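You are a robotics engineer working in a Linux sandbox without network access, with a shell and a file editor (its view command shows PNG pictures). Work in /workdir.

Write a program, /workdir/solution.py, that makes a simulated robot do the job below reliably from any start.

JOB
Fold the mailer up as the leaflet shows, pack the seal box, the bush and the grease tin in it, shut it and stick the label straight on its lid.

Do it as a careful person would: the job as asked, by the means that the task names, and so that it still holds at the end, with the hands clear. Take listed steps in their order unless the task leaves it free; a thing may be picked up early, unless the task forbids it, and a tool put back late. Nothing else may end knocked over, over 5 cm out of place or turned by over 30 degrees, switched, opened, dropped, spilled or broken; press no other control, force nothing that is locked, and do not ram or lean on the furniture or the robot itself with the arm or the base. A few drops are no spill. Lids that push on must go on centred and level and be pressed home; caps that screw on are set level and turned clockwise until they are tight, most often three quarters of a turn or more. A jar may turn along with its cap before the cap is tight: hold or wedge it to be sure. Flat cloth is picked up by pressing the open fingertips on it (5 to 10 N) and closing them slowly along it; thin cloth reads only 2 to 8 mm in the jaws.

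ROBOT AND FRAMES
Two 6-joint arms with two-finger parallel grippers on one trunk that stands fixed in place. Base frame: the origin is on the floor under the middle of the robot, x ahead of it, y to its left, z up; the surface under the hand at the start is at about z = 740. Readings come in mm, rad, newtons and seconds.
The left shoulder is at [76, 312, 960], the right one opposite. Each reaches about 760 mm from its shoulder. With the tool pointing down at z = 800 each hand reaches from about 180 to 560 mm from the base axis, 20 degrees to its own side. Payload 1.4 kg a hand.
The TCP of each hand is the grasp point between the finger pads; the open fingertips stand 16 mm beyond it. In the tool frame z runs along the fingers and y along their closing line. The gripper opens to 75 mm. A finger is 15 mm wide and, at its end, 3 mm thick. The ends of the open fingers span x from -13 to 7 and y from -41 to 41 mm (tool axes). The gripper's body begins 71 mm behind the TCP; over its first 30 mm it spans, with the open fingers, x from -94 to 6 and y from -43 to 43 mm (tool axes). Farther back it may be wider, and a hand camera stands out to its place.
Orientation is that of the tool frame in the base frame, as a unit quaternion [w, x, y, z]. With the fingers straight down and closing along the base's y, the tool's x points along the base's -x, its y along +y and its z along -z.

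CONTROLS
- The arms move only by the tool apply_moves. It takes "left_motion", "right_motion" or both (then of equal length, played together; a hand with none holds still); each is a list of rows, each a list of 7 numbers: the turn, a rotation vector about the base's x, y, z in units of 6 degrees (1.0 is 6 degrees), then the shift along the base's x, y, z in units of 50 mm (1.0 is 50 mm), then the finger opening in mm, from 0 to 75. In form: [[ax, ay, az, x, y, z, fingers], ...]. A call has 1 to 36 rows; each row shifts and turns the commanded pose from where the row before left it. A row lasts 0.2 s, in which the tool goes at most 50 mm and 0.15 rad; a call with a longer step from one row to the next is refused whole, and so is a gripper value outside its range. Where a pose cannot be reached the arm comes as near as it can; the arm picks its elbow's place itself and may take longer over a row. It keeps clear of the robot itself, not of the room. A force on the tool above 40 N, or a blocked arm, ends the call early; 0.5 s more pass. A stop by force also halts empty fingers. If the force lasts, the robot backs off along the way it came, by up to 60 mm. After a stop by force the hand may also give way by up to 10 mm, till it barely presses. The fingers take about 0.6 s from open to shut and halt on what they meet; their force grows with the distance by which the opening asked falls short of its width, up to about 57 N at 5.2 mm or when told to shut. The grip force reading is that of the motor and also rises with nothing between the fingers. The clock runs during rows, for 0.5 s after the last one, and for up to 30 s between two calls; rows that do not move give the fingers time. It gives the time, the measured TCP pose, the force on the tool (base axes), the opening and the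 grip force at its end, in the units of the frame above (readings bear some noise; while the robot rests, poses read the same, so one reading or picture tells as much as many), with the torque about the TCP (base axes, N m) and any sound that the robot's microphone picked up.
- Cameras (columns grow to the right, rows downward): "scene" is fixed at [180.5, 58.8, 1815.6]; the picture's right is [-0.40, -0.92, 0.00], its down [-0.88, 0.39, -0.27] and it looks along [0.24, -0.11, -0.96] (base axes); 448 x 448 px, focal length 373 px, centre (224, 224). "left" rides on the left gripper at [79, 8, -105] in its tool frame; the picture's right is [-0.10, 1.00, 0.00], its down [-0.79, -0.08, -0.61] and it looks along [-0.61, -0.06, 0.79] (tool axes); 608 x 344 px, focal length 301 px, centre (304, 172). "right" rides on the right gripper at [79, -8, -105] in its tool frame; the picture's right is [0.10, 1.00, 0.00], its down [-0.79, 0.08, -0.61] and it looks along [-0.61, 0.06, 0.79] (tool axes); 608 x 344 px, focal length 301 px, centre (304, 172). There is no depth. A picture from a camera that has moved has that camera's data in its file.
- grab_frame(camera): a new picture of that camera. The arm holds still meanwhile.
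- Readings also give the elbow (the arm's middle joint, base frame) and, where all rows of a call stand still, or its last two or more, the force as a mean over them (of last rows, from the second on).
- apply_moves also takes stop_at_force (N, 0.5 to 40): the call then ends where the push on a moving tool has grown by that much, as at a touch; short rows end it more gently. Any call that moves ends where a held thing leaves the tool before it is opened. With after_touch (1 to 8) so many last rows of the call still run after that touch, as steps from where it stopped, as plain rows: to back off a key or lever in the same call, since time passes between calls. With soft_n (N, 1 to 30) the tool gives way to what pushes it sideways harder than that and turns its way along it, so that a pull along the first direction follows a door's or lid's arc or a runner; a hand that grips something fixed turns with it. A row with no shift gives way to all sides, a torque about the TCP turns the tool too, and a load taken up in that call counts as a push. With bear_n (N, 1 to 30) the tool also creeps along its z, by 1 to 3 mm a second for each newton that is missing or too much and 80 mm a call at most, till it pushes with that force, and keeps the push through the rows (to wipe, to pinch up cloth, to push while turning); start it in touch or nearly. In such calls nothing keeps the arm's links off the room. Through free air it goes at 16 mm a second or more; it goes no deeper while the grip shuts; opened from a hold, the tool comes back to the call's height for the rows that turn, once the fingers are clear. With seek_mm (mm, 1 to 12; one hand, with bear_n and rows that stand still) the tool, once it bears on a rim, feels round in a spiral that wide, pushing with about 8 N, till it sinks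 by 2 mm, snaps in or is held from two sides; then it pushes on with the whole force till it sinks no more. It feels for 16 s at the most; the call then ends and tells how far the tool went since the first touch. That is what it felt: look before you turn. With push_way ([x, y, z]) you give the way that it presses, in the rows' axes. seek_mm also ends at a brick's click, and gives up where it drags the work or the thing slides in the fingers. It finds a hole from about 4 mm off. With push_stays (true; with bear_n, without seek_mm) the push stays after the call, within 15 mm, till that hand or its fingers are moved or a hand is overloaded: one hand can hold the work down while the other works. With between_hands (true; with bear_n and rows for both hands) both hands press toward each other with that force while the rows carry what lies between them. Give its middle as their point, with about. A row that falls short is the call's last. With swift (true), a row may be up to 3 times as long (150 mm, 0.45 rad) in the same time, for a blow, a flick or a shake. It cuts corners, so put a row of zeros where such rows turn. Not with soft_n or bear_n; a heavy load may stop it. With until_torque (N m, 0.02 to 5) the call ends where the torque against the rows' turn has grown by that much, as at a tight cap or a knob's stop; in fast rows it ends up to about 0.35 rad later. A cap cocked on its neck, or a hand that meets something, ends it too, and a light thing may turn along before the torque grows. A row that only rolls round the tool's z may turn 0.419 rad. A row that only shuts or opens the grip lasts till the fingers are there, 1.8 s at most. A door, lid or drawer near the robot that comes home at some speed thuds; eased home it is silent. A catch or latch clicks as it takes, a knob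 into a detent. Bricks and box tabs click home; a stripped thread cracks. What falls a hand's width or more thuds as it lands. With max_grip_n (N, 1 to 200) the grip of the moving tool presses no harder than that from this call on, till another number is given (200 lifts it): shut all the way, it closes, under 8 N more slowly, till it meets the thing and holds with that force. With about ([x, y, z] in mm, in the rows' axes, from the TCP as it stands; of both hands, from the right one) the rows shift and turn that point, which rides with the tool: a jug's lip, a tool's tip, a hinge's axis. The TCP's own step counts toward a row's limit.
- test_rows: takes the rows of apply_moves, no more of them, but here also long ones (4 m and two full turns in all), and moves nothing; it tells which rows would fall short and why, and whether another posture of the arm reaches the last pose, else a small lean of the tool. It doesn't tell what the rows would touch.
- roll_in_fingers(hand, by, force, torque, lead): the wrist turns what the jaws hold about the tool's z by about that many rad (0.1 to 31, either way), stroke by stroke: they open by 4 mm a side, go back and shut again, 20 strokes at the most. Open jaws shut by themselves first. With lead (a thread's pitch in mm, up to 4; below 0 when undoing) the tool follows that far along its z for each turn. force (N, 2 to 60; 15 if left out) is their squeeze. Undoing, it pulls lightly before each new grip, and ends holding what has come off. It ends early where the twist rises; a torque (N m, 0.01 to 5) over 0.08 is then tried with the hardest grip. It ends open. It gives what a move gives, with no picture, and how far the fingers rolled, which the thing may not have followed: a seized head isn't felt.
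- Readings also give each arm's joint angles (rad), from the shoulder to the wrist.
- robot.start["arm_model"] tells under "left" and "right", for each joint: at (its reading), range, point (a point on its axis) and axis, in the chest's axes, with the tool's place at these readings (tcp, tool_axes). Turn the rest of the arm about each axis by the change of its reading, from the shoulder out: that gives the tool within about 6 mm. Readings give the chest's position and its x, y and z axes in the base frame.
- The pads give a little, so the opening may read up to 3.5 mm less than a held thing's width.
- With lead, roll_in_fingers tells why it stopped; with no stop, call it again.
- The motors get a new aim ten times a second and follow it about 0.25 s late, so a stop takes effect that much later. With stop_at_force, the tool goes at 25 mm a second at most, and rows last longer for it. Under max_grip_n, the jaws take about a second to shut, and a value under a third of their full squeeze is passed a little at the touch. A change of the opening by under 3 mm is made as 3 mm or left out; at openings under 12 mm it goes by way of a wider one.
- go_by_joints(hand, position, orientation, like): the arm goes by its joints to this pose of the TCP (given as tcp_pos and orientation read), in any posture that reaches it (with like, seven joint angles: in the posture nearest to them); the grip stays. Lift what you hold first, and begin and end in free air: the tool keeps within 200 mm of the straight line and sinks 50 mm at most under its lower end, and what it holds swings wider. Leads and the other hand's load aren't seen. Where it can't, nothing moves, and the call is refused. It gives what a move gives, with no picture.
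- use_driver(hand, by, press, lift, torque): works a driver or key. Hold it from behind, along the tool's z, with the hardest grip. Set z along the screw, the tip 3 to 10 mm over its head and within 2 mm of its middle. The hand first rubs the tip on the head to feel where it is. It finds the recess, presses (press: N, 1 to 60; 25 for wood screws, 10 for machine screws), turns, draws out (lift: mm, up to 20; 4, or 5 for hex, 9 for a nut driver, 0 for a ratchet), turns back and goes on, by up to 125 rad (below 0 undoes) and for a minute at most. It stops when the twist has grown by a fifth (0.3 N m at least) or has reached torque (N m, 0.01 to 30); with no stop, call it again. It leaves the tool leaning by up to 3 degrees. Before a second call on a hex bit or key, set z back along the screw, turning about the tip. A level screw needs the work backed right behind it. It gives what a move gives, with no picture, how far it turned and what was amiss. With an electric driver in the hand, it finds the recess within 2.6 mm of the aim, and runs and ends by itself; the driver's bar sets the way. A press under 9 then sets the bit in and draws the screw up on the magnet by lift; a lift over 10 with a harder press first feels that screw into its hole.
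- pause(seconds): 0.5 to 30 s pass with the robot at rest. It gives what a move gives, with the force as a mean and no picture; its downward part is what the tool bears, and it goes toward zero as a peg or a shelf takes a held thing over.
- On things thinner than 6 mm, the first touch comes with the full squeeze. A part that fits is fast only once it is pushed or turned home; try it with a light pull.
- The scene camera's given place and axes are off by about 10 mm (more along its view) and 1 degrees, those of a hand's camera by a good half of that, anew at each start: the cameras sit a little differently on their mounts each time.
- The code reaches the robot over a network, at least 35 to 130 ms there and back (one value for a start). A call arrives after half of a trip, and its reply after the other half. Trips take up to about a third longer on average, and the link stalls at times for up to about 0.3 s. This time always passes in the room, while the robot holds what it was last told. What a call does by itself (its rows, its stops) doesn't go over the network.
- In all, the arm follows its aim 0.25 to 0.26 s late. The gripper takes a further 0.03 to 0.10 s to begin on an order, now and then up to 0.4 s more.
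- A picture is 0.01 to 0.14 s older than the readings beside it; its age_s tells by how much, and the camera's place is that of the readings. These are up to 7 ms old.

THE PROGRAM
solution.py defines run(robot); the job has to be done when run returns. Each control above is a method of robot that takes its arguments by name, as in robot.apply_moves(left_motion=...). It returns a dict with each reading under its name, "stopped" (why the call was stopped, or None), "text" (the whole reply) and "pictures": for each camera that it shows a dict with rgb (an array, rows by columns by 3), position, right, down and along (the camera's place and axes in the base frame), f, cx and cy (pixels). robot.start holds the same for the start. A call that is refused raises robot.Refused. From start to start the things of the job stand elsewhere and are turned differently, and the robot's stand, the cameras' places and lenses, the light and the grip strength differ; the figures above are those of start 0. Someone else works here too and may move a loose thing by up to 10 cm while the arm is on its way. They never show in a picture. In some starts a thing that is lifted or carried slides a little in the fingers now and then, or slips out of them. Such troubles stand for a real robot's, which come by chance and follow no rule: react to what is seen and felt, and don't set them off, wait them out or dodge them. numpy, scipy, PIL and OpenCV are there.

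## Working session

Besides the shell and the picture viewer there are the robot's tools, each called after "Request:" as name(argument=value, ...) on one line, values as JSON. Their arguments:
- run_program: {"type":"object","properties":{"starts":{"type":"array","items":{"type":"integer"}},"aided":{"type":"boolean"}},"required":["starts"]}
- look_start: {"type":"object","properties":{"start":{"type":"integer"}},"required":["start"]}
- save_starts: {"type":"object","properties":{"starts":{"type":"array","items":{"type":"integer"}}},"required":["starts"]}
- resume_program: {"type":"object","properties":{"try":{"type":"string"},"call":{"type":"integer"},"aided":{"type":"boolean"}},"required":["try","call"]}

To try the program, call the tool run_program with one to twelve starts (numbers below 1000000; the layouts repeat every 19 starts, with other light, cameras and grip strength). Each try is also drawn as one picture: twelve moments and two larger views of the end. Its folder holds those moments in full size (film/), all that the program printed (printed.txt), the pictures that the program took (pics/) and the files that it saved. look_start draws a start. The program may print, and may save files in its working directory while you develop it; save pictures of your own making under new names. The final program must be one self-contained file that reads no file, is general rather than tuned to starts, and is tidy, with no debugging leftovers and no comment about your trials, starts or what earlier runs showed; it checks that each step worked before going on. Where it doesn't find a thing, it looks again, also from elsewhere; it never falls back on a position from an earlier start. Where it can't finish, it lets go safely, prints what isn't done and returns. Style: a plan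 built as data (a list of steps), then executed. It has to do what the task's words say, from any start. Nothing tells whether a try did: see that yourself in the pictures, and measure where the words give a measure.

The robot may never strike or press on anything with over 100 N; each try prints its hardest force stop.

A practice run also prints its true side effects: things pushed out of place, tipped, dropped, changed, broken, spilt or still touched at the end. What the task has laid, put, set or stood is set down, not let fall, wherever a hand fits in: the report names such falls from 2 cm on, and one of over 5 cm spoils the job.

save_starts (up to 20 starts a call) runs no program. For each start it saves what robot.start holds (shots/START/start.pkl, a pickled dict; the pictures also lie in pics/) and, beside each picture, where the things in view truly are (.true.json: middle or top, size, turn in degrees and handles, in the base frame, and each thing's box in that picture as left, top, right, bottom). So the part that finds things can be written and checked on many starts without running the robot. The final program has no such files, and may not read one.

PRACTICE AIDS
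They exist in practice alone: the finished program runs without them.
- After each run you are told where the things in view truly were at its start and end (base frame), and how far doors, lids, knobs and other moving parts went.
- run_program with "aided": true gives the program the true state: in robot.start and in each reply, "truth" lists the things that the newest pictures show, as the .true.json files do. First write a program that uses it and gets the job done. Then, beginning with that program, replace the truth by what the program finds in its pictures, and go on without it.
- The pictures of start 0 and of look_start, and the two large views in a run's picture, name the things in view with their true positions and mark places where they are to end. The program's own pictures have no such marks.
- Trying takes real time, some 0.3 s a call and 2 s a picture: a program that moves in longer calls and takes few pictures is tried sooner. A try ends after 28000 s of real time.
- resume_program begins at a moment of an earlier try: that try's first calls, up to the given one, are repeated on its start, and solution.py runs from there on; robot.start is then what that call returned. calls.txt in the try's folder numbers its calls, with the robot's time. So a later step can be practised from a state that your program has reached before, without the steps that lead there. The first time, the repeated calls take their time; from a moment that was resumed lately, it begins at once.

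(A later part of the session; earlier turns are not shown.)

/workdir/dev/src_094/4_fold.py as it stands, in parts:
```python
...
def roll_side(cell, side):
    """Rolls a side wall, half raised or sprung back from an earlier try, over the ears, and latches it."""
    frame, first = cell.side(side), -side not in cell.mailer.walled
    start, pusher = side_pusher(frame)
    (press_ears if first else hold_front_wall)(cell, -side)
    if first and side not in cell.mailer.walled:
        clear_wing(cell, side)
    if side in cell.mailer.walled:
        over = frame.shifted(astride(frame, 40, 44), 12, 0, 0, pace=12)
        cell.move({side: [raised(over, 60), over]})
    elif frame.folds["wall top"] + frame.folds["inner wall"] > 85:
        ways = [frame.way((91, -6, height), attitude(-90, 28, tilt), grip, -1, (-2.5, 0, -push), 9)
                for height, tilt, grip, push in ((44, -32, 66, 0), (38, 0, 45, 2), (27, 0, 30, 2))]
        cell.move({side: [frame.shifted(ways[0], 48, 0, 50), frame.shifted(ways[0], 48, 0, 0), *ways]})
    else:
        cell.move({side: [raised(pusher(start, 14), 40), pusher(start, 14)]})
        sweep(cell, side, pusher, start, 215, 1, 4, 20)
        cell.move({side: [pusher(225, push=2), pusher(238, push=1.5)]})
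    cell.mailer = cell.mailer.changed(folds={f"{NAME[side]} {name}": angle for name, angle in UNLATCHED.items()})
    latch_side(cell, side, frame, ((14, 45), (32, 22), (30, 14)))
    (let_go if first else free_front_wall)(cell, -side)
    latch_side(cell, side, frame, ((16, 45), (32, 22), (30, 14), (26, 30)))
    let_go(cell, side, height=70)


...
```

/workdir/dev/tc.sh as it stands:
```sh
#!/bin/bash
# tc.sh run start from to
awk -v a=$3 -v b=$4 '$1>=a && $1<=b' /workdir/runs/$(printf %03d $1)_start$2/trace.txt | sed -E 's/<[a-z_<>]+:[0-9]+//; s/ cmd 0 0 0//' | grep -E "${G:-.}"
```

```bash
cd /workdir; two(){ dev/tc.sh 94 $1 $2 $3 | awk '{k=$1; if(k==p){$1="";$2=""; printf " |%s",$0} else printf "\n%s",$0; p=k}' | sed -E 's/ g [0-9]+//g; s/latch_side/ls/' | cut -c1-170; }; two 19 398 440; two 29 414 450;  ls runs/094_start19/v | grep png | awk -F_ '$1>390 && $1<455' | tr '\n' ' '
```

```text
398 press_ears:32 L at -62 -1 49 err 6 -3 -5 cmd 0 0 -18 F -2 0 -18 w 33
401 clear_wing:5 R at 178 22 129 err 0 0 -2 F 1 -2 1 w 0 |  l at -62 0 49 err 5 -2 -5 cmd 0 0 -18 F -1 -1 -17 w 33
402 roll_side:15 R at 172 -1 76 err 0 2 0 F -1 0 -1 w 0 |  l at -62 0 49 err 5 -2 -5 cmd 0 0 -18 F -2 -1 -16 w 33
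403 sweep:5 R at 131 -3 100 err -2 1 3 cmd -1 0 0 F -1 -1 -1 w 0 |  l at -62 0 49 err 5 -2 -5 cmd 0 0 -18 F -2 -2 -17 w 33
404 sweep:5 R at 105 -4 102 err 1 1 1 cmd -1 0 0 F 0 -2 1 w 0 |  l at -63 0 48 err 5 -2 -5 cmd 0 0 -18 F -4 -2 -17 w 33
405 sweep:5 R at 84 -3 97 err 3 1 0 cmd -1 0 0 F -3 2 -1 w 10 |  l at -62 0 48 err 5 -2 -5 cmd 0 0 -18 F -2 -4 -17 w 33
406 sweep:5 R at 76 -3 90 err 1 0 2 cmd -1 0 -1 F -2 1 -2 w 28 |  l at -62 0 48 err 5 -2 -5 cmd 0 0 -18 F -3 -4 -17 w 33
407 sweep:5 R at 74 -2 84 err -1 0 3 cmd -1 0 -1 F -1 2 -2 w 43 |  l at -62 0 48 err 5 -2 -5 cmd 0 0 -18 F -3 -3 -16 w 33
408 sweep:5 R at 76 -1 73 err -2 1 0 cmd -1 0 -2 F -2 2 -3 w 58 |  l at -62 0 48 err 5 -2 -5 cmd 0 0 -18 F -2 -2 -17 w 33
409 sweep:5 R at 82 -4 61 err 1 0 -3 cmd 0 0 -2 F -1 0 -1 w 71 |  l at -62 0 48 err 6 -2 -5 cmd 0 0 -18 F -2 -2 -16 w 33
410 sweep:5 R at 80 -5 51 err 0 0 2 cmd 1 0 -2 F -2 2 -4 w 65 |  l at -62 0 48 err 5 -2 -6 cmd 0 0 -18 F -1 -2 -15 w 32
411 sweep:5 R at 80 -5 45 err 3 0 1 cmd 1 0 -2 F 1 1 -3 w 54 |  l at -62 0 48 err 6 -2 -6 cmd 0 0 -18 F -3 -2 -16 w 33
412 roll_side:17 R at 79 -5 34 err 3 1 1 cmd 1 0 -1 F 0 1 -2 w 31 |  l at -62 0 48 err 6 -2 -6 cmd 0 0 -18 F -3 -2 -16 w 33
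413 ls:6 R at 81 -6 12 err 3 0 -2 F 1 0 0 w 28 |  l at -62 0 48 err 5 -2 -6 cmd 0 0 -18 F -3 -3 -15 w 33
414 ls:7 R at 85 -5 13 err -2 1 -1 F 2 0 -1 w 8 |  l at -63 0 47 err 5 -2 -7 cmd 0 0 -18 F -2 -3 -15 w 33
415 ls:11 R at 84 -4 14 err -3 2 0 F 2 -2 0 w 8 |  l at -62 0 47 err 5 -2 -7 cmd 0 0 -18 F -2 -2 -15 w 33
416 ls:12 R at 80 -5 17 err -1 1 3 F -1 0 0 w 22 |  l at -62 0 47 err 5 -2 -7 cmd 0 0 -18 F -3 -2 -14 w 33
417 ls:6 R at 79 -5 32 err 1 1 0 F 0 0 -1 w 28 |  l at -62 0 47 err 5 -2 -7 cmd 0 0 -18 F -2 -3 -14 w 33
418 ls:7 R at 84 -4 33 err -3 2 1 F 2 0 0 w 9 |  l at -62 0 47 err 5 -2 -7 cmd 0 0 -18 F -3 -2 -16 w 33
419 ls:11 R at 84 -5 33 err -3 1 1 F 3 0 -1 w 9 |  l at -62 0 47 err 5 -2 -7 cmd 0 0 -18 F -2 -2 -16 w 33
420 ls:12 R at 79 -5 35 err -2 1 3 F 0 1 0 w 22 |  l at -62 0 47 err 5 -2 -7 cmd 0 0 -18 F -4 -2 -15 w 33
421 ls:6 R at 76 -4 33 err -2 2 3 F 0 1 -1 w 28 |  l at -62 0 46 err 5 -2 -7 cmd 0 0 -18 F -3 -3 -15 w 33
422 ls:7 R at 83 -3 33 err -4 3 3 F -1 0 -3 w 11 |  l at -62 0 46 err 5 -2 -7 cmd 0 0 -18 F -3 -2 -14 w 33
423 ls:11 R at 84 -3 32 err -3 3 2 F 1 0 0 w 9 |  l at -62 0 46 err 5 -2 -7 cmd 0 0 -18 F -2 0 -16 w 33
424 ls:12 R at 78 -3 33 err -3 3 3 F 0 1 -2 w 22 |  l at -62 0 46 err 5 -2 -7 cmd 0 0 -18 F -3 -1 -16 w 33
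425 let_go:1 L at -65 1 116 err 3 -1 2 F 0 -1 1 w 34
426 ls:6 R at 81 -7 10 err 3 -1 -6 F 0 0 3 w 28
427 ls:7 R at 88 -8 13 err 1 -2 -3 F 0 0 1 w 8
428 ls:11 R at 91 -11 10 err 4 -5 -6 F 0 1 2 w 8
429 ls:12 R at 84 -6 16 err 3 0 0 F 0 0 0 w 22
430 ls:6 R at 80 -7 31 err 2 -1 -1 F 0 0 0 w 28
431 ls:7 R at 87 -6 32 err 0 0 0 F 1 1 0 w 9
432 ls:11 R at 87 -5 33 err 0 1 1 F -1 1 0 w 9
433 ls:12 R at 83 -4 33 err 2 2 1 F -1 0 -1 w 22
434 ls:6 R at 79 -3 31 err 1 3 1 F -1 1 -1 w 28
435 ls:7 R at 84 -4 31 err -3 2 1 F 1 0 2 w 9
436 ls:11 R at 86 -4 31 err -1 2 1 F 2 -2 1 w 9
437 ls:12 R at 83 -5 31 err 2 1 1 F -1 1 -1 w 22
438 ls:6 R at 78 -3 29 err 0 3 3 F -1 0 0 w 28
439 ls:7 R at 85 -2 28 err -2 4 2 F 0 0 0 w 9
440 ls:11 R at 86 -2 29 err -1 4 3 F 2 -2 2 w 9

414 press_ears:32 L at -66 -6 47 err 2 -6 -6 cmd 0 0 -18 F 0 -2 -18 w 27
417 clear_wing:5 R at 178 13 132 err 0 0 1 F 0 -5 1 w 0 |  l at -66 -6 47 err 3 -6 -6 cmd 0 0 -18 F 0 -3 -17 w 27
418 roll_side:15 R at 169 -6 78 err -3 -3 2 F 0 0 0 w 0 |  l at -66 -6 47 err 3 -6 -6 cmd 0 0 -18 F -2 -2 -16 w 27
419 sweep:5 R at 129 -4 100 err -5 0 3 cmd -1 0 0 F 0 -2 1 w 0 |  l at -66 -6 47 err 3 -6 -6 cmd 0 0 -18 F -2 -2 -17 w 27
420 sweep:5 R at 103 -6 99 err -1 -1 -2 F 0 0 0 w 0 |  l at -66 -6 47 err 3 -6 -6 cmd 0 0 -18 F -1 -2 -17 w 27
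421 sweep:5 R at 81 -7 97 err 1 -2 0 F -1 2 -1 w 10 |  l at -66 -6 47 err 3 -6 -6 cmd 0 0 -18 F -1 -2 -18 w 27
422 sweep:5 R at 77 -5 88 err 3 -2 1 F -3 3 -2 w 31 |  l at -65 -6 47 err 3 -6 -6 cmd 0 0 -18 F -2 -3 -18 w 28
423 sweep:5 R at 75 -5 82 err 0 -2 2 cmd 0 0 -1 F -3 3 -1 w 44 |  l at -65 -6 47 err 3 -6 -6 cmd 0 0 -18 F -2 -3 -17 w 27
424 sweep:5 R at 75 -5 74 err -4 -2 2 cmd 0 0 -1 F -3 3 -2 w 61 |  l at -65 -6 47 err 4 -6 -6 cmd 0 0 -18 F -1 -3 -16 w 27
425 sweep:5 R at 75 -5 66 err -6 -2 3 cmd 0 0 -2 F 1 0 -2 w 70 |  l at -65 -6 47 err 3 -6 -6 cmd 0 0 -18 F -1 -2 -16 w 27
426 sweep:5 R at 80 -6 55 err -1 -1 1 cmd 1 0 -2 F 0 1 -3 w 70 |  l at -65 -6 47 err 4 -6 -6 cmd 0 0 -18 F -2 -3 -17 w 27
427 sweep:5 R at 79 -7 45 err 1 -1 0 cmd 1 0 -2 F 0 1 -2 w 56 |  l at -65 -6 47 err 4 -6 -6 cmd 0 0 -18 F -1 -2 -17 w 27
428 sweep:5 R at 79 -6 44 err 1 -1 0 cmd 1 0 -2 F 1 0 -2 w 54 |  l at -65 -6 47 err 4 -6 -6 cmd 0 0 -18 F -2 -2 -18 w 27
429 roll_side:17 R at 79 -7 38 err 2 -1 5 cmd 1 0 -1 F -2 3 -2 w 31 |  l at -65 -6 47 err 4 -6 -6 cmd 0 0 -18 F -2 -1 -18 w 27
430 ls:6 R at 78 -11 7 err 0 -5 -7 F 2 -1 1 w 28 |  l at -65 -6 47 err 4 -6 -6 cmd 0 0 -18 F -1 -2 -19 w 27
431 ls:7 R at 86 -10 8 err -1 -4 -6 F 2 -2 2 w 8 |  l at -65 -6 46 err 4 -6 -6 cmd 0 0 -18 F -2 -2 -16 w 28
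432 ls:11 R at 86 -9 10 err -1 -3 -4 F 1 1 3 w 8 |  l at -65 -6 46 err 4 -6 -6 cmd 0 0 -18 F 0 -1 -17 w 28
433 ls:12 R at 79 -8 15 err -2 -2 1 F 0 0 0 w 22 |  l at -64 -6 46 err 5 -6 -7 cmd 0 0 -18 F -2 -2 -16 w 28
434 ls:6 R at 77 -9 28 err -1 -3 -4 F 0 1 0 w 28 |  l at -64 -6 46 err 5 -6 -7 cmd 0 0 -18 F -2 -3 -16 w 28
435 ls:7 R at 86 -8 29 err -1 -2 -3 F 2 0 0 w 9 |  l at -64 -6 46 err 5 -6 -7 cmd 0 0 -18 F -2 -1 -16 w 27
436 ls:11 R at 86 -8 29 err -1 -2 -3 F 0 1 -1 w 9 |  l at -64 -6 46 err 5 -6 -7 cmd 0 0 -18 F -3 -1 -17 w 27
437 ls:12 R at 80 -9 33 err -1 -3 1 F 0 0 0 w 22 |  l at -64 -6 46 err 5 -6 -7 cmd 0 0 -18 F -2 -2 -16 w 27
438 ls:6 R at 78 -9 30 err 0 -3 0 F -1 1 0 w 28 |  l at -64 -6 46 err 5 -6 -7 cmd 0 0 -18 F -3 -2 -17 w 27
439 ls:7 R at 85 -9 28 err -2 -3 -2 F 1 0 0 w 9 |  l at -64 -6 45 err 5 -6 -7 cmd 0 0 -18 F -2 -3 -17 w 27
440 ls:11 R at 85 -9 29 err -2 -3 -1 F 0 1 -1 w 9 |  l at -64 -6 45 err 5 -6 -7 cmd 0 0 -18 F -3 -2 -17 w 27
441 ls:12 R at 80 -10 30 err -1 -4 0 F 0 0 -1 w 22 |  l at -64 -6 45 err 5 -6 -7 cmd 0 0 -18 F -3 -2 -17 w 27
442 let_go:1 L at -66 0 116 err 3 0 3 F 0 -3 1 w 28
443 ls:6 R at 78 -10 11 err 0 -4 -5 F -2 2 1 w 28
444 ls:7 R at 86 -9 16 err -1 -3 0 F 1 0 -1 w 9
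445 ls:11 R at 86 -9 17 err -1 -3 1 F 2 -1 -1 w 9
446 ls:12 R at 78 -9 19 err -3 -3 3 F -1 0 0 w 22
447 ls:6 R at 77 -9 30 err -1 -3 -2 F 1 0 0 w 28
448 ls:7 R at 85 -9 31 err -2 -3 -1 F 0 0 -2 w 9
449 ls:11 R at 85 -9 32 err -2 -3 0 F 3 -3 -1 w 9
450 ls:12 R at 81 -8 35 err 0 -2 3 F -1 1 -1 w 22
393_left.png 396_right.png 397_left.png 399_right.png 400_left.png 444_right.png 445_left.png 447_right.png 448_left.png 449_scene.png 
```

```bash
cd /workdir; wc -l dev/src/*.py; cat dev/src/4_fold.py
```

```text
   331 dev/src/1_arm.py
   415 dev/src/2_see.py
   179 dev/src/2_things.py
   345 dev/src/3_cell.py
   333 dev/src/4_fold.py
   152 dev/src/5_lid.py
   167 dev/src/6_pack.py
   152 dev/src/7_label.py
   215 dev/src/8_place.py
   134 dev/src/9_plan.py
  2423 total
# ---------------------------------------------------------------- moves on the card

def landing(way, height=45):
    """Waypoints that come down on `way` from above and then exert its force."""
    return [raised(way, height), raised(way, 10), raised(way, 0, 6), way._replace(pace=6)]


def hold(cell, side, u, v, head=0, lean=30, grip=60, force=15):
    """Holds the card down on the table with two fingertips."""
    point = (u, v, CARD + 7 * abs(sind(lean)))
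    cell.move({side: landing(cell.side(side).way(point, attitude(head, lean), grip, force=-UP * force), 60)})


def let_go(cell, *sides, height=60):
    cell.move({side: [raised(cell.arms[side].goal, 0), raised(cell.arms[side].goal, height)] for side in sides})


# Where an edge of the blank is pinched, the hand's heading there, and which finger is the outer one.
FRONT_EDGE, BACK_EDGE = ((50, -112.5), 3, 1), ((96, 110.3), -6, -1)


def bend_up(cell, side, edge, head, finger, tilt):
    """One finger pins the card behind a crease while the other, pressed on its edge, lifts that."""
    head += finger * (0, 3, -3)[len(cell.failures) % 3]
    arm, frame, axes = cell.arms[side], cell.side(side), attitude(head, 3, 2.5 * finger)
    out, pinch = axes[:, 1] * finger, abs(edge[1]) - 61
    middle = vec(*edge, 2.4) + out * (3.5 - 37.5)
    cell.move({side: [raised(frame.way(middle, axes, 75), 60), raised(frame.way(middle, axes, 75), 24, 20)]}, still=1)
    frame = cell.aim(side)
    press = frame.way(middle, axes, 75, force=-25 * UP)
    press = press._replace(load=np.r_[press.load[:3], np.cross(frame.turn @ -out * 0.018, press.load[:3])])
    cell.move({side: landing(press)[1:]}, still=1, grip_force=15)
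    cell.move({side: [press._replace(grip=pinch)]})
    pin = middle + UP - out * 35
    ways = [frame.way(pin, attitude(head, 3, -angle * finger), arm.width, -finger, -25 * UP, 9 if angle else 0.8)
            for angle in np.linspace(0, tilt, 5)]
    cell.move({side: [way._replace(grip=pinch) for way in ways]}, still=5)
    loose = ways[-1]._replace(grip=75, load=0.55 * ways[-1].load)
    clear = frame.way(pin + 14 * UP, attitude(head, 3, -0.8 * tilt * finger), 75, -finger, pace=15)
    cell.move({side: [loose] * 2 + [raised(loose, 0, 9), clear, raised(clear, 60)]}, grip_force=200)


def radial(angle):
    """The way out along the back wall at this angle, and the way in which it folds further."""
    return vec(0, cosd(angle), sind(angle)), vec(0, -sind(angle), cosd(angle))


def lift_back_wall(cell, side, peak=108):
    """Raises the back wall and lid by a finger's pad, slid under a wing like a spatula."""
    frame, start = cell.side(side), cell.mailer.folds["back wall"]

    def spatula(angle, depth=28, drop=0, push=0):
        axes = rx(np.interp(angle, (45, 108), (0, 45))) @ attitude(-90, 12, -58)
        out, on = radial(angle)
        point = vec(129, 54, 1.5) + 112 * out - drop * on + depth * axes[:, 2]
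        return frame.way(point, axes, 75, -1, on * push, 12)

    hold(cell, -side, 64, -22, lean=35, grip=40, force=18)
    entry = spatula(start, -25, 12)
    cell.move({side: [raised(entry, 50), entry, spatula(start, 25, 8)]})
    cell.move({side: [spatula(angle, min(56, 28 + 1.5 * (angle - start)), push=min(1.5, (angle - start) / 15))
                      for angle in np.linspace(start, peak, 12)]})
    cell.move({side: [spatula(angle, 56) for angle in np.linspace(peak, 45, 8)] + [spatula(45, -30, 12)]})
    cell.move({side: [frame.shifted(cell.arms[side].goal, 30, -60, 30)]})
    let_go(cell, -side)


def blend(angle, table):
    """The tool's attitude at this angle, from rows of angle, head, lean and tilt."""
    angles, *columns = zip(*table)
    return attitude(*(np.interp(angle, angles, column) for column in columns))


def behind(point, inward, axes, gap=0):
    """Where the shut fingers' end is when it stands `gap` off the card's outer face at `point`."""
    return point - inward * (gap + CARD / 2 + np.abs(inward @ axes[:, :2]) @ (7, 3))


def sweep(cell, side, pusher, start, end, push, most, step=14):
    """Pushes a flap round, raising or easing the push by what the soft arm is behind or ahead."""
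    angle, last, stalls = start, start, 0
    while stalls < 3:
        goal = min(end, max(last, angle + step))
        cell.move({side: [pusher(a, push=push) for a in np.linspace(last, goal, 3)[1:]]})
        way = pusher(goal, push=1)
        lag = (way.tip - cell.arms[side].pose()[0]) @ unit(way.load[:3]) + 0.4 * push
        angle = goal - lag / ((way.tip - pusher(goal - 1).tip) @ unit(way.load[:3]))
        if goal == end and lag < 2:
            break
        stalls += (goal < last + 2) * (1.5 if push == most else 0.5)
        last, push = goal, np.clip(push + 0.17 * lag, 0.3, most)
    return angle


def dwell(cell, side, seconds):
    cell.move({side: [cell.arms[side].goal]}, still=int(5 * seconds))


def ease_back(pusher, reached, rest, gap):
    """Waypoints that follow a flap back to where it rests, and leave it."""
    return [pusher(angle) for angle in np.linspace(reached - 6, min(rest, reached - 6), 6)] + [pusher(min(rest, reached - 6), gap)]


def crease_back_wall(cell, side, peak=142):
    """Pushes the leaning back wall and lid over forward, so that they stand upright when let go."""
    frame, start = cell.side(side), cell.mailer.folds["back wall"]

    def pusher(angle, gap=0, push=0):
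        axes = attitude(-90, np.interp(angle, (45, 85), (14, 0)), -50)
        out, on = radial(angle)
        if angle < 90:
            point = vec(129, 61 + 17 * cosd(angle), 1.5) + 135 * out + 84 * axes[:, 2]
        else:
            point = vec(65, 61, 1.5) + 81 * out - 2 * on
        return frame.way(point - gap * on, axes, 0, force=on * push, pace=14)

    hold(cell, -side, 178, 0, grip=75)
    entry = pusher(start, 14)
    outside = frame.shifted(entry, 95, -10, 10)
    cell.move({side: [frame.shifted(outside, 25, -110, 80), raised(outside, 20), outside, entry]})
    cell.move({side: [pusher(angle, push=(angle - 40) / 40) for angle in np.linspace(start, 110, 9)]})
    reached = sweep(cell, side, pusher, 110, peak, 2.5, 5)
    dwell(cell, side, 14)
    ways = ease_back(pusher, reached, 70, 14)
    cell.move({side: ways + [frame.shifted(ways[-1], 110, 0, 30)]})
    let_go(cell, -side)


def crease_front_wall(cell, side, peak=128, tilt=27):
    """Scoops up the front wall's raised edge with a pad and pushes the wall over, so that it stands when let go."""
    frame, start = cell.side(side), cell.mailer.folds["front wall"]
    bite = np.clip((58.5 * sind(start) - 4) / cosd(tilt), 3, 12)

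    def pusher(angle, gap=0, push=0):
        axes = attitude(0, np.interp(angle, (40, 110), (26, 40)), tilt)
        edge, inward = frame.spot("front wall", 40, -112.5, {"front wall": angle})
        edge, out = edge - inward * CARD / 2, vec(0, -cosd(angle), sind(angle))
        slant, depth = max(0, 90 - tilt - angle), np.interp(angle, (15, 35, 63, 100), (bite, bite - 2, bite + 2, 14))
        point = edge + depth * rx(tilt) @ -UP + gap * axes[:, 1] if slant else edge - depth * out - gap * inward
        return frame.way(point * (1, 1, 0) + UP * max(point[2], 4), axes, 30, 1,
                         push * (inward - out * 0.6 * np.tan(np.radians(slant))), 12)

    hold(cell, -side, 28, 25, -8, 40, 36, 19)
    cell.move({side: [raised(pusher(start, 12), 70), raised(pusher(start, 12), 18, 20)]}, still=1)
    frame = cell.aim(side)
    cell.move({side: [pusher(start, 12)._replace(pace=6), pusher(start)._replace(pace=6), pusher(start, push=3.5)]})
    reached = sweep(cell, side, pusher, start, peak, 3.5, 7)
    dwell(cell, side, 14)
    ways = ease_back(pusher, reached, 72, 10)
    cell.move({side: ways + [raised(ways[-1], 60)]})
    let_go(cell, -side)


EAR_SWEEPS = {"back": (1, [(0, -78, 5, -50), (50, -105, 12, -50), (100, -118, 28, -50), (125, -120, 30, -40), (170, -108, 30, -22)]),
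              "front": (-1, [(50, 30, 40, 30), (85, 15, 46, 8), (170, 15, 46, 0)])}


def crease_ear(cell, side, end, peak=170):
    """Pushes an ear round until it nearly lies against its wall, so that it stays square when let go."""
    frame, (sign, attitudes) = cell.side(side), EAR_SWEEPS[end]
    ear, wall = end + " ear", end + " wall"
    start = frame.folds[ear]

    def pusher(angle, gap=0, push=0):
        axes = blend(angle, attitudes)
        standing = np.interp(angle, (start, start + 25, 100, 170), (frame.folds[wall], 83, 83, 62))
        point, inward = frame.spot(ear, 123, 77 * sign, {ear: angle, wall: standing})
        return frame.way(behind(point, inward, axes, gap), axes, 0, force=inward * push, pace=14)

    hold(cell, -side, 30, 0, 0, 38, 44, 20)
    entry = pusher(start, 12)
    outside = frame.shifted(entry, 32, 0, 5)
    cell.move({side: [frame.shifted(outside, 25, -15 - 15 * sign, 70), outside, entry]})
    reached = sweep(cell, side, pusher, start, peak, 1.2, 4, 22)
    dwell(cell, side, 3)
    ways = ease_back(pusher, reached, 90, 10)
    cell.move({side: ways + [frame.shifted(ways[-1], 25, -10 - 10 * sign, 60)]})
    let_go(cell, -side)


def wall_grasp(frame, wall, grip=0, tilt=0, back=0, push=0):
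    """The pose that holds the front wall at this angle, with the mailer tipped back by `tilt`."""
    hinge, axes = vec(0, 54, 0), rx(90 - wall - tilt) @ attitude(0, 33)
    point = hinge + rx(-tilt) @ (frame.spot("front wall", 40, -88, {"front wall": wall})[0] - hinge)
    return frame.way(point - back * axes[:, 2], axes, grip, force=-UP * push, pace=40 if back else 12)


def take_front_wall(cell, side):
    frame = cell.side(side)
    wall = frame.folds["front wall"]
    cell.move({side: [wall_grasp(frame, wall, 46, back=60), wall_grasp(frame, wall, 46)]})
    cell.move({side: [wall_grasp(frame, wall)]}, still=5, grip_force=15)


def hold_front_wall(cell, side):
    take_front_wall(cell, side)
    cell.move({side: [wall_grasp(cell.side(side), 87, push=14)]})


def free_front_wall(cell, side):
    frame = cell.side(side)
    cell.move({side: [wall_grasp(frame, 87, 46)] * 4 + [wall_grasp(frame, 87, 46, back=70)]}, grip_force=200)


def press_ears(cell, side, force=18):
    """Stands the front and back walls upright: the fingers' sloping edges press on two ears and draw them in.

    Both cameras then watch the walls while the hand rolls toward the one that lags. They must stay a little
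    short of square, or the side wall's top comes to rest on them.
    """
    arm, frame, walls = cell.arms[side], cell.side(side), ["front wall", "back wall"]

    def presser(angles, push=0):
        starts = [frame.folds[wall] for wall in walls]
        first, now = (np.array([frame.spot(wall.replace("wall", "ear"), 126, 100.8 * sign, {wall: angle})[0]
                                for wall, sign, angle in zip(walls, (-1, 1), pair)]) for pair in (starts, angles))
        grip = now[1, 1] - now[0, 1] - max(4, first[1, 1] - first[0, 1] - 75)
        roll = np.degrees(np.arctan2(now[1, 2] - now[0, 2], now[1, 1] - now[0, 1] + 6))
        return frame.way(now.mean(0) + (-13, 0, 5), rx(roll) @ attitude(180, -46), max(grip, 13), force=-UP * push, pace=6)

    above = presser([frame.folds[wall] for wall in walls])
    cell.travel({side: raised(above, 70)})
    cell.move({side: [raised(above, 25, 20)]}, free=True, still=1)
    frame = cell.aim(side, walls)
    start, told = vec(*(frame.folds[wall] for wall in walls)), vec(84.5, 84.5)
    cell.move({side: [raised(presser(start), 8, 6)]}, free=True)
    cell.move({side: [presser(start)] + [presser(angles, force) for angles in np.linspace(start, told, 8)]})
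    if arm.shortfall()[2] > 18:
        raise Trouble("the fingers have missed the ears")
    folds = {name: angle for name, angle in cell.mailer.folds.items() if name.endswith(("ear", "lid"))} | dict(zip(walls, told))
    for _ in range(5):
        folds = {name: angle for name, angle in cell.watch(folds).folds.items() if name in folds}
        seen = vec(*(folds[wall] for wall in walls))
        if 85 < seen.min() and seen.max() < 88.5:
            break
        told += np.clip(87 - seen, -5, 6)
        cell.move({side: [presser(told, force)]}, still=1)


ROLL_ATTITUDES = [(20, -90, 10, -55), (90, -90, 20, -42), (135, -90, 28, -25), (180, -90, 28, -8), (240, -90, 28, 0)]
UNLATCHED = {"outer wall": 52, "wall top": 42, "inner wall": 62}


def side_pusher(frame):
    """The angle of a side wall's far end, and the poses in which a finger leads it up and over the ears."""
    outer = frame.folds["outer wall"]
    start = outer + frame.folds["wall top"] + frame.folds["inner wall"]

    def pusher(angle, gap=0, push=0):
        axes = blend(angle, ROLL_ATTITUDES)
        up = np.interp(angle, (start, max(start + 93 - outer, 125)), (outer, 92))
        folds = {"outer wall": up, "wall top": (angle - up) / 2, "inner wall": (angle - up) / 2}
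        point, inward = frame.spot("inner wall", np.interp(angle, (50, 100), (212.4, 195)), -6, folds)
        point = (point - inward * (CARD / 2 + gap) + axes[:, 2] * np.interp(angle, (45, 100), (14, 0))
                 - axes[:, 1] * np.interp(angle, (45, 135, 200), (5, 3, 0)))
        point[2] = max(point[2] + np.interp(angle, (135, 180), (0, 3)), 3)
        return frame.way(point, axes, np.interp(angle, (110, 175, 200, 235, 270), (0, 70, 70, 33, 10)), 1, inward * push, 14)

    return max(start, 8), pusher


def clear_wing(cell, side):
    """Pushes a lid wing back, out of the way of the side wall."""
    frame = cell.side(side)
    edge = frame.spot("lid wing", 129, 178, {"back wall": 90})[0]
    near, far = (frame.way((118, v, 116), attitude(-90, 25, -50), 0, pace=15) for v in (edge[1] - 32, 72))
    cell.move({side: [frame.shifted(near, 30, -10, 25, pace=40), near, far, far, frame.shifted(near, 60, 0, 15)]})


def raise_side(cell, side, peak=125):
    """Half raises a side wall: one hand tips the mailer back so that a finger of the other gets under it."""
    frame, holder = cell.side(side), cell.side(-side)
    start, pusher = side_pusher(frame)
    entry, wall = pusher(start), frame.folds["front wall"]
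    outside = frame.shifted(entry, 32, 0, 0)
    cell.clicked = False
    take_front_wall(cell, -side)
    if cell.mailer.walled:
        cell.move({-side: [wall_grasp(holder, wall, push=8)]})
        clear_wing(cell, side)
    cell.move({side: [raised(outside, 70), raised(outside, 15)]})
    cell.move({-side: [wall_grasp(holder, wall, tilt=tilt) for tilt in (8, 16)]})
    cell.move({side: [frame.pushing(way, 0, 0, -1.5) for way in (outside, entry)]})
    cell.move({-side: [wall_grasp(holder, wall, tilt=8), raised(wall_grasp(holder, wall), -5, 8), wall_grasp(holder, 87, push=14)]})
    reached = sweep(cell, side, pusher, start, peak, 1, 4, 20)
    dwell(cell, side, 3)
    ways = ease_back(pusher, reached, 55, 15)
    cell.move({side: ways + [raised(ways[-1], 50)]})
    free_front_wall(cell, -side)


def astride(frame, height, grip, push=0, pace=8):
    return frame.way((87 - max(0, grip / 2 - 5), -6, height), attitude(-90, 28), grip, force=-UP * push, pace=pace)


def roll_side(cell, side):
    """Rolls a side wall, half raised or sprung back from an earlier try, over the ears, and latches it."""
    frame, first = cell.side(side), -side not in cell.mailer.walled
    start, pusher = side_pusher(frame)
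    (press_ears if first else hold_front_wall)(cell, -side)
    if first and side not in cell.mailer.walled:
        clear_wing(cell, side)
    if side in cell.mailer.walled:
        over = frame.shifted(astride(frame, 40, 44), 12, 0, 0, pace=12)
        cell.move({side: [raised(over, 60), over]})
    elif frame.folds["wall top"] + frame.folds["inner wall"] > 85:
        ways = [frame.way((91, -6, height), attitude(-90, 28, tilt), grip, -1, (-2.5, 0, -push), 9)
                for height, tilt, grip, push in ((44, -32, 66, 0), (38, 0, 45, 2), (27, 0, 30, 2))]
        cell.move({side: [frame.shifted(ways[0], 48, 0, 50), frame.shifted(ways[0], 48, 0, 0), *ways]})
    else:
        cell.move({side: [raised(pusher(start, 14), 40), pusher(start, 14)]})
        sweep(cell, side, pusher, start, 215, 1, 4, 20)
        cell.move({side: [pusher(225, push=2), pusher(238, push=1.5)]})
    cell.mailer = cell.mailer.changed(folds={f"{NAME[side]} {name}": angle for name, angle in UNLATCHED.items()})
    latch_side(cell, side, frame, ((14, 45), (32, 22), (30, 14)))
    (let_go if first else free_front_wall)(cell, -side)
    latch_side(cell, side, frame, ((16, 45), (32, 22), (30, 14), (26, 30)))
    let_go(cell, side, height=70)


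def latch_side(cell, side, frame, grips):
    """Squeezes the inner wall's tabs across the floor and pushes them down, at these heights and forces till they click."""
    way = partial(astride, frame)
    for height, force in grips:
        if cell.clicked:
            break
        cell.move({side: [way(height, 28, 5 * (height < 20)), way(height, 28)]})
        cell.move({side: [way(height, 0)]}, still=5, grip_force=force)
        if 32 < cell.arms[side].width < 64:
            raise Trouble("the inner wall has not gone over the ears")
        if not cell.clicked:
            cell.move({side: [way(height, 0, min(25, 1.5 * force))] * 5 + [way(height, 0)]})
        cell.move({side: [way(height, 22)]}, still=2, grip_force=200)
```

```bash
cd /workdir; cat dev/src/9_plan.py; cat dev/tc.sh; cat dev/lt.py | head -50
```

```text
# ---------------------------------------------------------------- the plan

# A step: its action with the arguments for each way to do it, the angles at which it usually leaves the creases
# that it turns, the test that it has worked, and what to rehearse for it where that is not the action itself.
Step = namedtuple("Step", "title action ways creases check sketch", defaults=(None,))
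EITHER, MOST_TRIES = (RIGHT, LEFT), 6


def fold(title, least, creases, action, sides, *arguments):
    """A step that has worked if the first of its creases is seen at `least` degrees or more."""
    return Step(title, action, [(side, *arguments) for side in sides], creases,
                lambda cell: cell.mailer.folds[next(iter(creases))] >= least)


def ear_step(side, end):
    ear = f"{NAME[side]} {end} ear"
    return fold(f"fold the {ear} in", 78, {ear: 96, end + " wall": 66}, crease_ear, [side], end)


def wall_steps(side):
    outer, top, inner, wing = (f"{NAME[side]} {panel}" for panel in ("outer wall", "wall top", "inner wall", "lid wing"))
    return [fold(f"raise the {outer}", 35, {outer: 50, top: 8, inner: 1, wing: 0, "front wall": 72 if side == RIGHT else 88},
                 raise_side, [side]),
            Step(f"roll the {inner} in", roll_side, [(side,)], {**rolled_in(side), wing: 0, "front wall": 88, "back wall": 88},
                 lambda cell: cell.clicked and side in cell.mailer.walled)]


PLAN = [
    fold("bend the back wall up", 6, {"back wall": 12, "right back ear": 2, "left back ear": 2},
         bend_up, EITHER, *BACK_EDGE, 35),
    fold("lift the back wall", 32, {"back wall": 40, "right lid wing": 5, "left lid wing": 5}, lift_back_wall, EITHER[::-1]),
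    fold("crease the back wall", 55, {"back wall": 78}, crease_back_wall, EITHER[::-1]),
    fold("bend the front wall up", 6, {"front wall": 11}, bend_up, EITHER, *FRONT_EDGE, 26),
    fold("bend the front wall further", 14, {"front wall": 17}, bend_up, EITHER, *FRONT_EDGE, 26),
    fold("crease the front wall", 55, {"front wall": 78}, crease_front_wall, EITHER),
    *(ear_step(side, end) for side in EITHER for end in ("back", "front")),
    *wall_steps(RIGHT),
    *wall_steps(LEFT),
    *(Step(f"pack the {name}", pack, [(name,)], {}, partial(packed, name=name), put_in) for name in PARTS),
    *(fold(f"fold the {name} lid wing in", 80, {name + " lid wing": 90}, crease_wing, [side])
      for side, name in NAME.items()),
    fold("fold the tuck flap in", 60, {"tuck flap": 68, "lid": -14}, crease_tuck, EITHER),
    fold("shut the lid", 80, {"lid": 90, "tuck flap": 89}, shut_lid, EITHER),
    Step("stick the label on", stick_label, [()], {}, labelled, sketch_label),
]


def back_off(cell):
    """Puts back a part that is held, lets go of the card, and draws the hands clear."""
    if cell.held_part:
        side, name, grasp = cell.held_part
        cell.travel({side: raised(grasp._replace(grip=0), 40)})
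        set_down(cell, side, grasp, 30)
        cell.parts[name] = vec(*grasp.tip[:2], np.degrees(np.arctan2(grasp.axes[1, 0], grasp.axes[0, 0])))
    for side, arm in cell.arms.items():
        loose = Way(*arm.pose(), 0 if cell.holds(side) else min(arm.width + 18, 75), pace=15)
        retreats = [loose._replace(tip=withdrawn(loose, back).tip + (ahead, 0, up))
                    for back, ahead, up in ((45, 0, 45), (20, 10, 70), (0, 30, 70), (0, 30, 30))]
        if loose.tip[2] < TABLE + 190:
            for ways in [loose] * 4, [max(retreats, key=lambda way: min(arm.room(way), 8))]:
                with suppress(Trouble):
                    cell.move({side: ways}, grip_force=None if cell.holds(side) else 200)


@contextmanager
def recovering(cell, title):
    """Reports trouble within, and backs off from it."""
    try:
        yield
    except Trouble as trouble:
        print(f"{title}: {trouble}")
        back_off(cell)


def look_round(cell):
    """Calibrates the arms, finds the job's things and maps the table; from other poses again if that fails."""
    for variant in range(3):
        with recovering(cell, "look round"):
            views = calibrate(cell, variant)
            label, parts = spot_label(views), {name: spot_part(name, views) for name in PARTS}
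            for name, place in ("label", label), *parts.items():
                if place is None:
                    raise Trouble(f"the {name} is not to be seen")
            loose = np.concatenate([cell.mailer.surface(10)[:, :2]] + [part_rim(*part) for part in parts.items()])
            cell.label, cell.parts, cell.table = label, parts, Table(views, loose, label)
            return
    raise Trouble("the things of the job have not all been found")


def attempt(cell, steps):
    """Does the first of these steps and tells whether it has worked. If not, the way and place are noted."""
    step, arguments = steps[0], steps[0].ways[0]
    with recovering(cell, step.title):
        arguments = make_room(cell, steps)
        step.action(cell, *arguments)
    place = cell.mailer.place
    for _ in range(3):
        with recovering(cell, step.title):
            cell.look(step.creases)
            if step.check(cell):
                return True
            cell.failures.append((arguments, place))
            return False
    raise Trouble(f"it is not to be seen how the try to {step.title} went")


def carry_out(cell, plan, done):
    """Goes through the plan, adding to `done`. A step that fails is tried again, after those before it if need be."""
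    failures = defaultdict(list)
    while len(done) < len(plan):
        step = plan[len(done)]
        cell.failures = failures[step.title]
        if step.creases and step.check(cell) or attempt(cell, plan[len(done):]):
            done.append(step)
        elif len(cell.failures) == MOST_TRIES:
            raise Trouble(f"{MOST_TRIES} tries to {step.title} have failed")
        elif done and set(list(done[-1].creases)[:1]) & set(step.creases) and not done[-1].check(cell):
            done.pop()


def run(robot):
    cell, done = Cell(robot), []
    try:
        look_round(cell)
        rehearse(cell, PLAN)
        carry_out(cell, PLAN, done)
    except Trouble as trouble:
        print(f"Stopped: {trouble}. Not done: {'; '.join(step.title for step in PLAN[len(done):])}.")
        with suppress(Trouble):
            back_off(cell)
    with suppress(Trouble):
        cell.park(RIGHT, LEFT)
#!/bin/bash
# tc.sh run start from to
awk -v a=$3 -v b=$4 '$1>=a && $1<=b' /workdir/runs/$(printf %03d $1)_start$2/trace.txt | sed -E 's/<[a-z_<>]+:[0-9]+//; s/ cmd 0 0 0//' | grep -E "${G:-.}"
#!/usr/bin/env python3
import sys,re
for s in sys.argv[2:]:
  d=f'/workdir/runs/{int(sys.argv[1]):03d}_start{s}/'
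  L=open(d+'log.txt').read().split('\n'); T=open(d+'trace.txt').read().split('\n')
  w='';ck=[];prev=0;k=0
  for l in L+['== call 9999 roll the end     ']:
    if 'watch' in l: w=' '.join(x.split('/')[0][3:] for x in l.split()[2:4])
    if 'click' in l: ck.append(l.split()[1])
    m=re.match(r'== call (\d+)',l)
    if m:
        n=int(m[1])
        if 'roll' in l and k<3:
            k+=1
            q=[t.split() for t in T if t and prev<int(t.split()[0])<=n and re.search(r'latch_side:(5|10)\S* [RL]',t)]
            if q: print(s,l[l.index('roll')+9:][:1],l[-2:],w,'|',' '.join(f"u{t[4]}z{t[6]}w{t[-3]}g{t[-1]}"+'*'*(t[0] in ck)+'+'*(str(int(t[0])+1) in ck) for t in q[:7]))
        prev=n;w='';ck=[]
```

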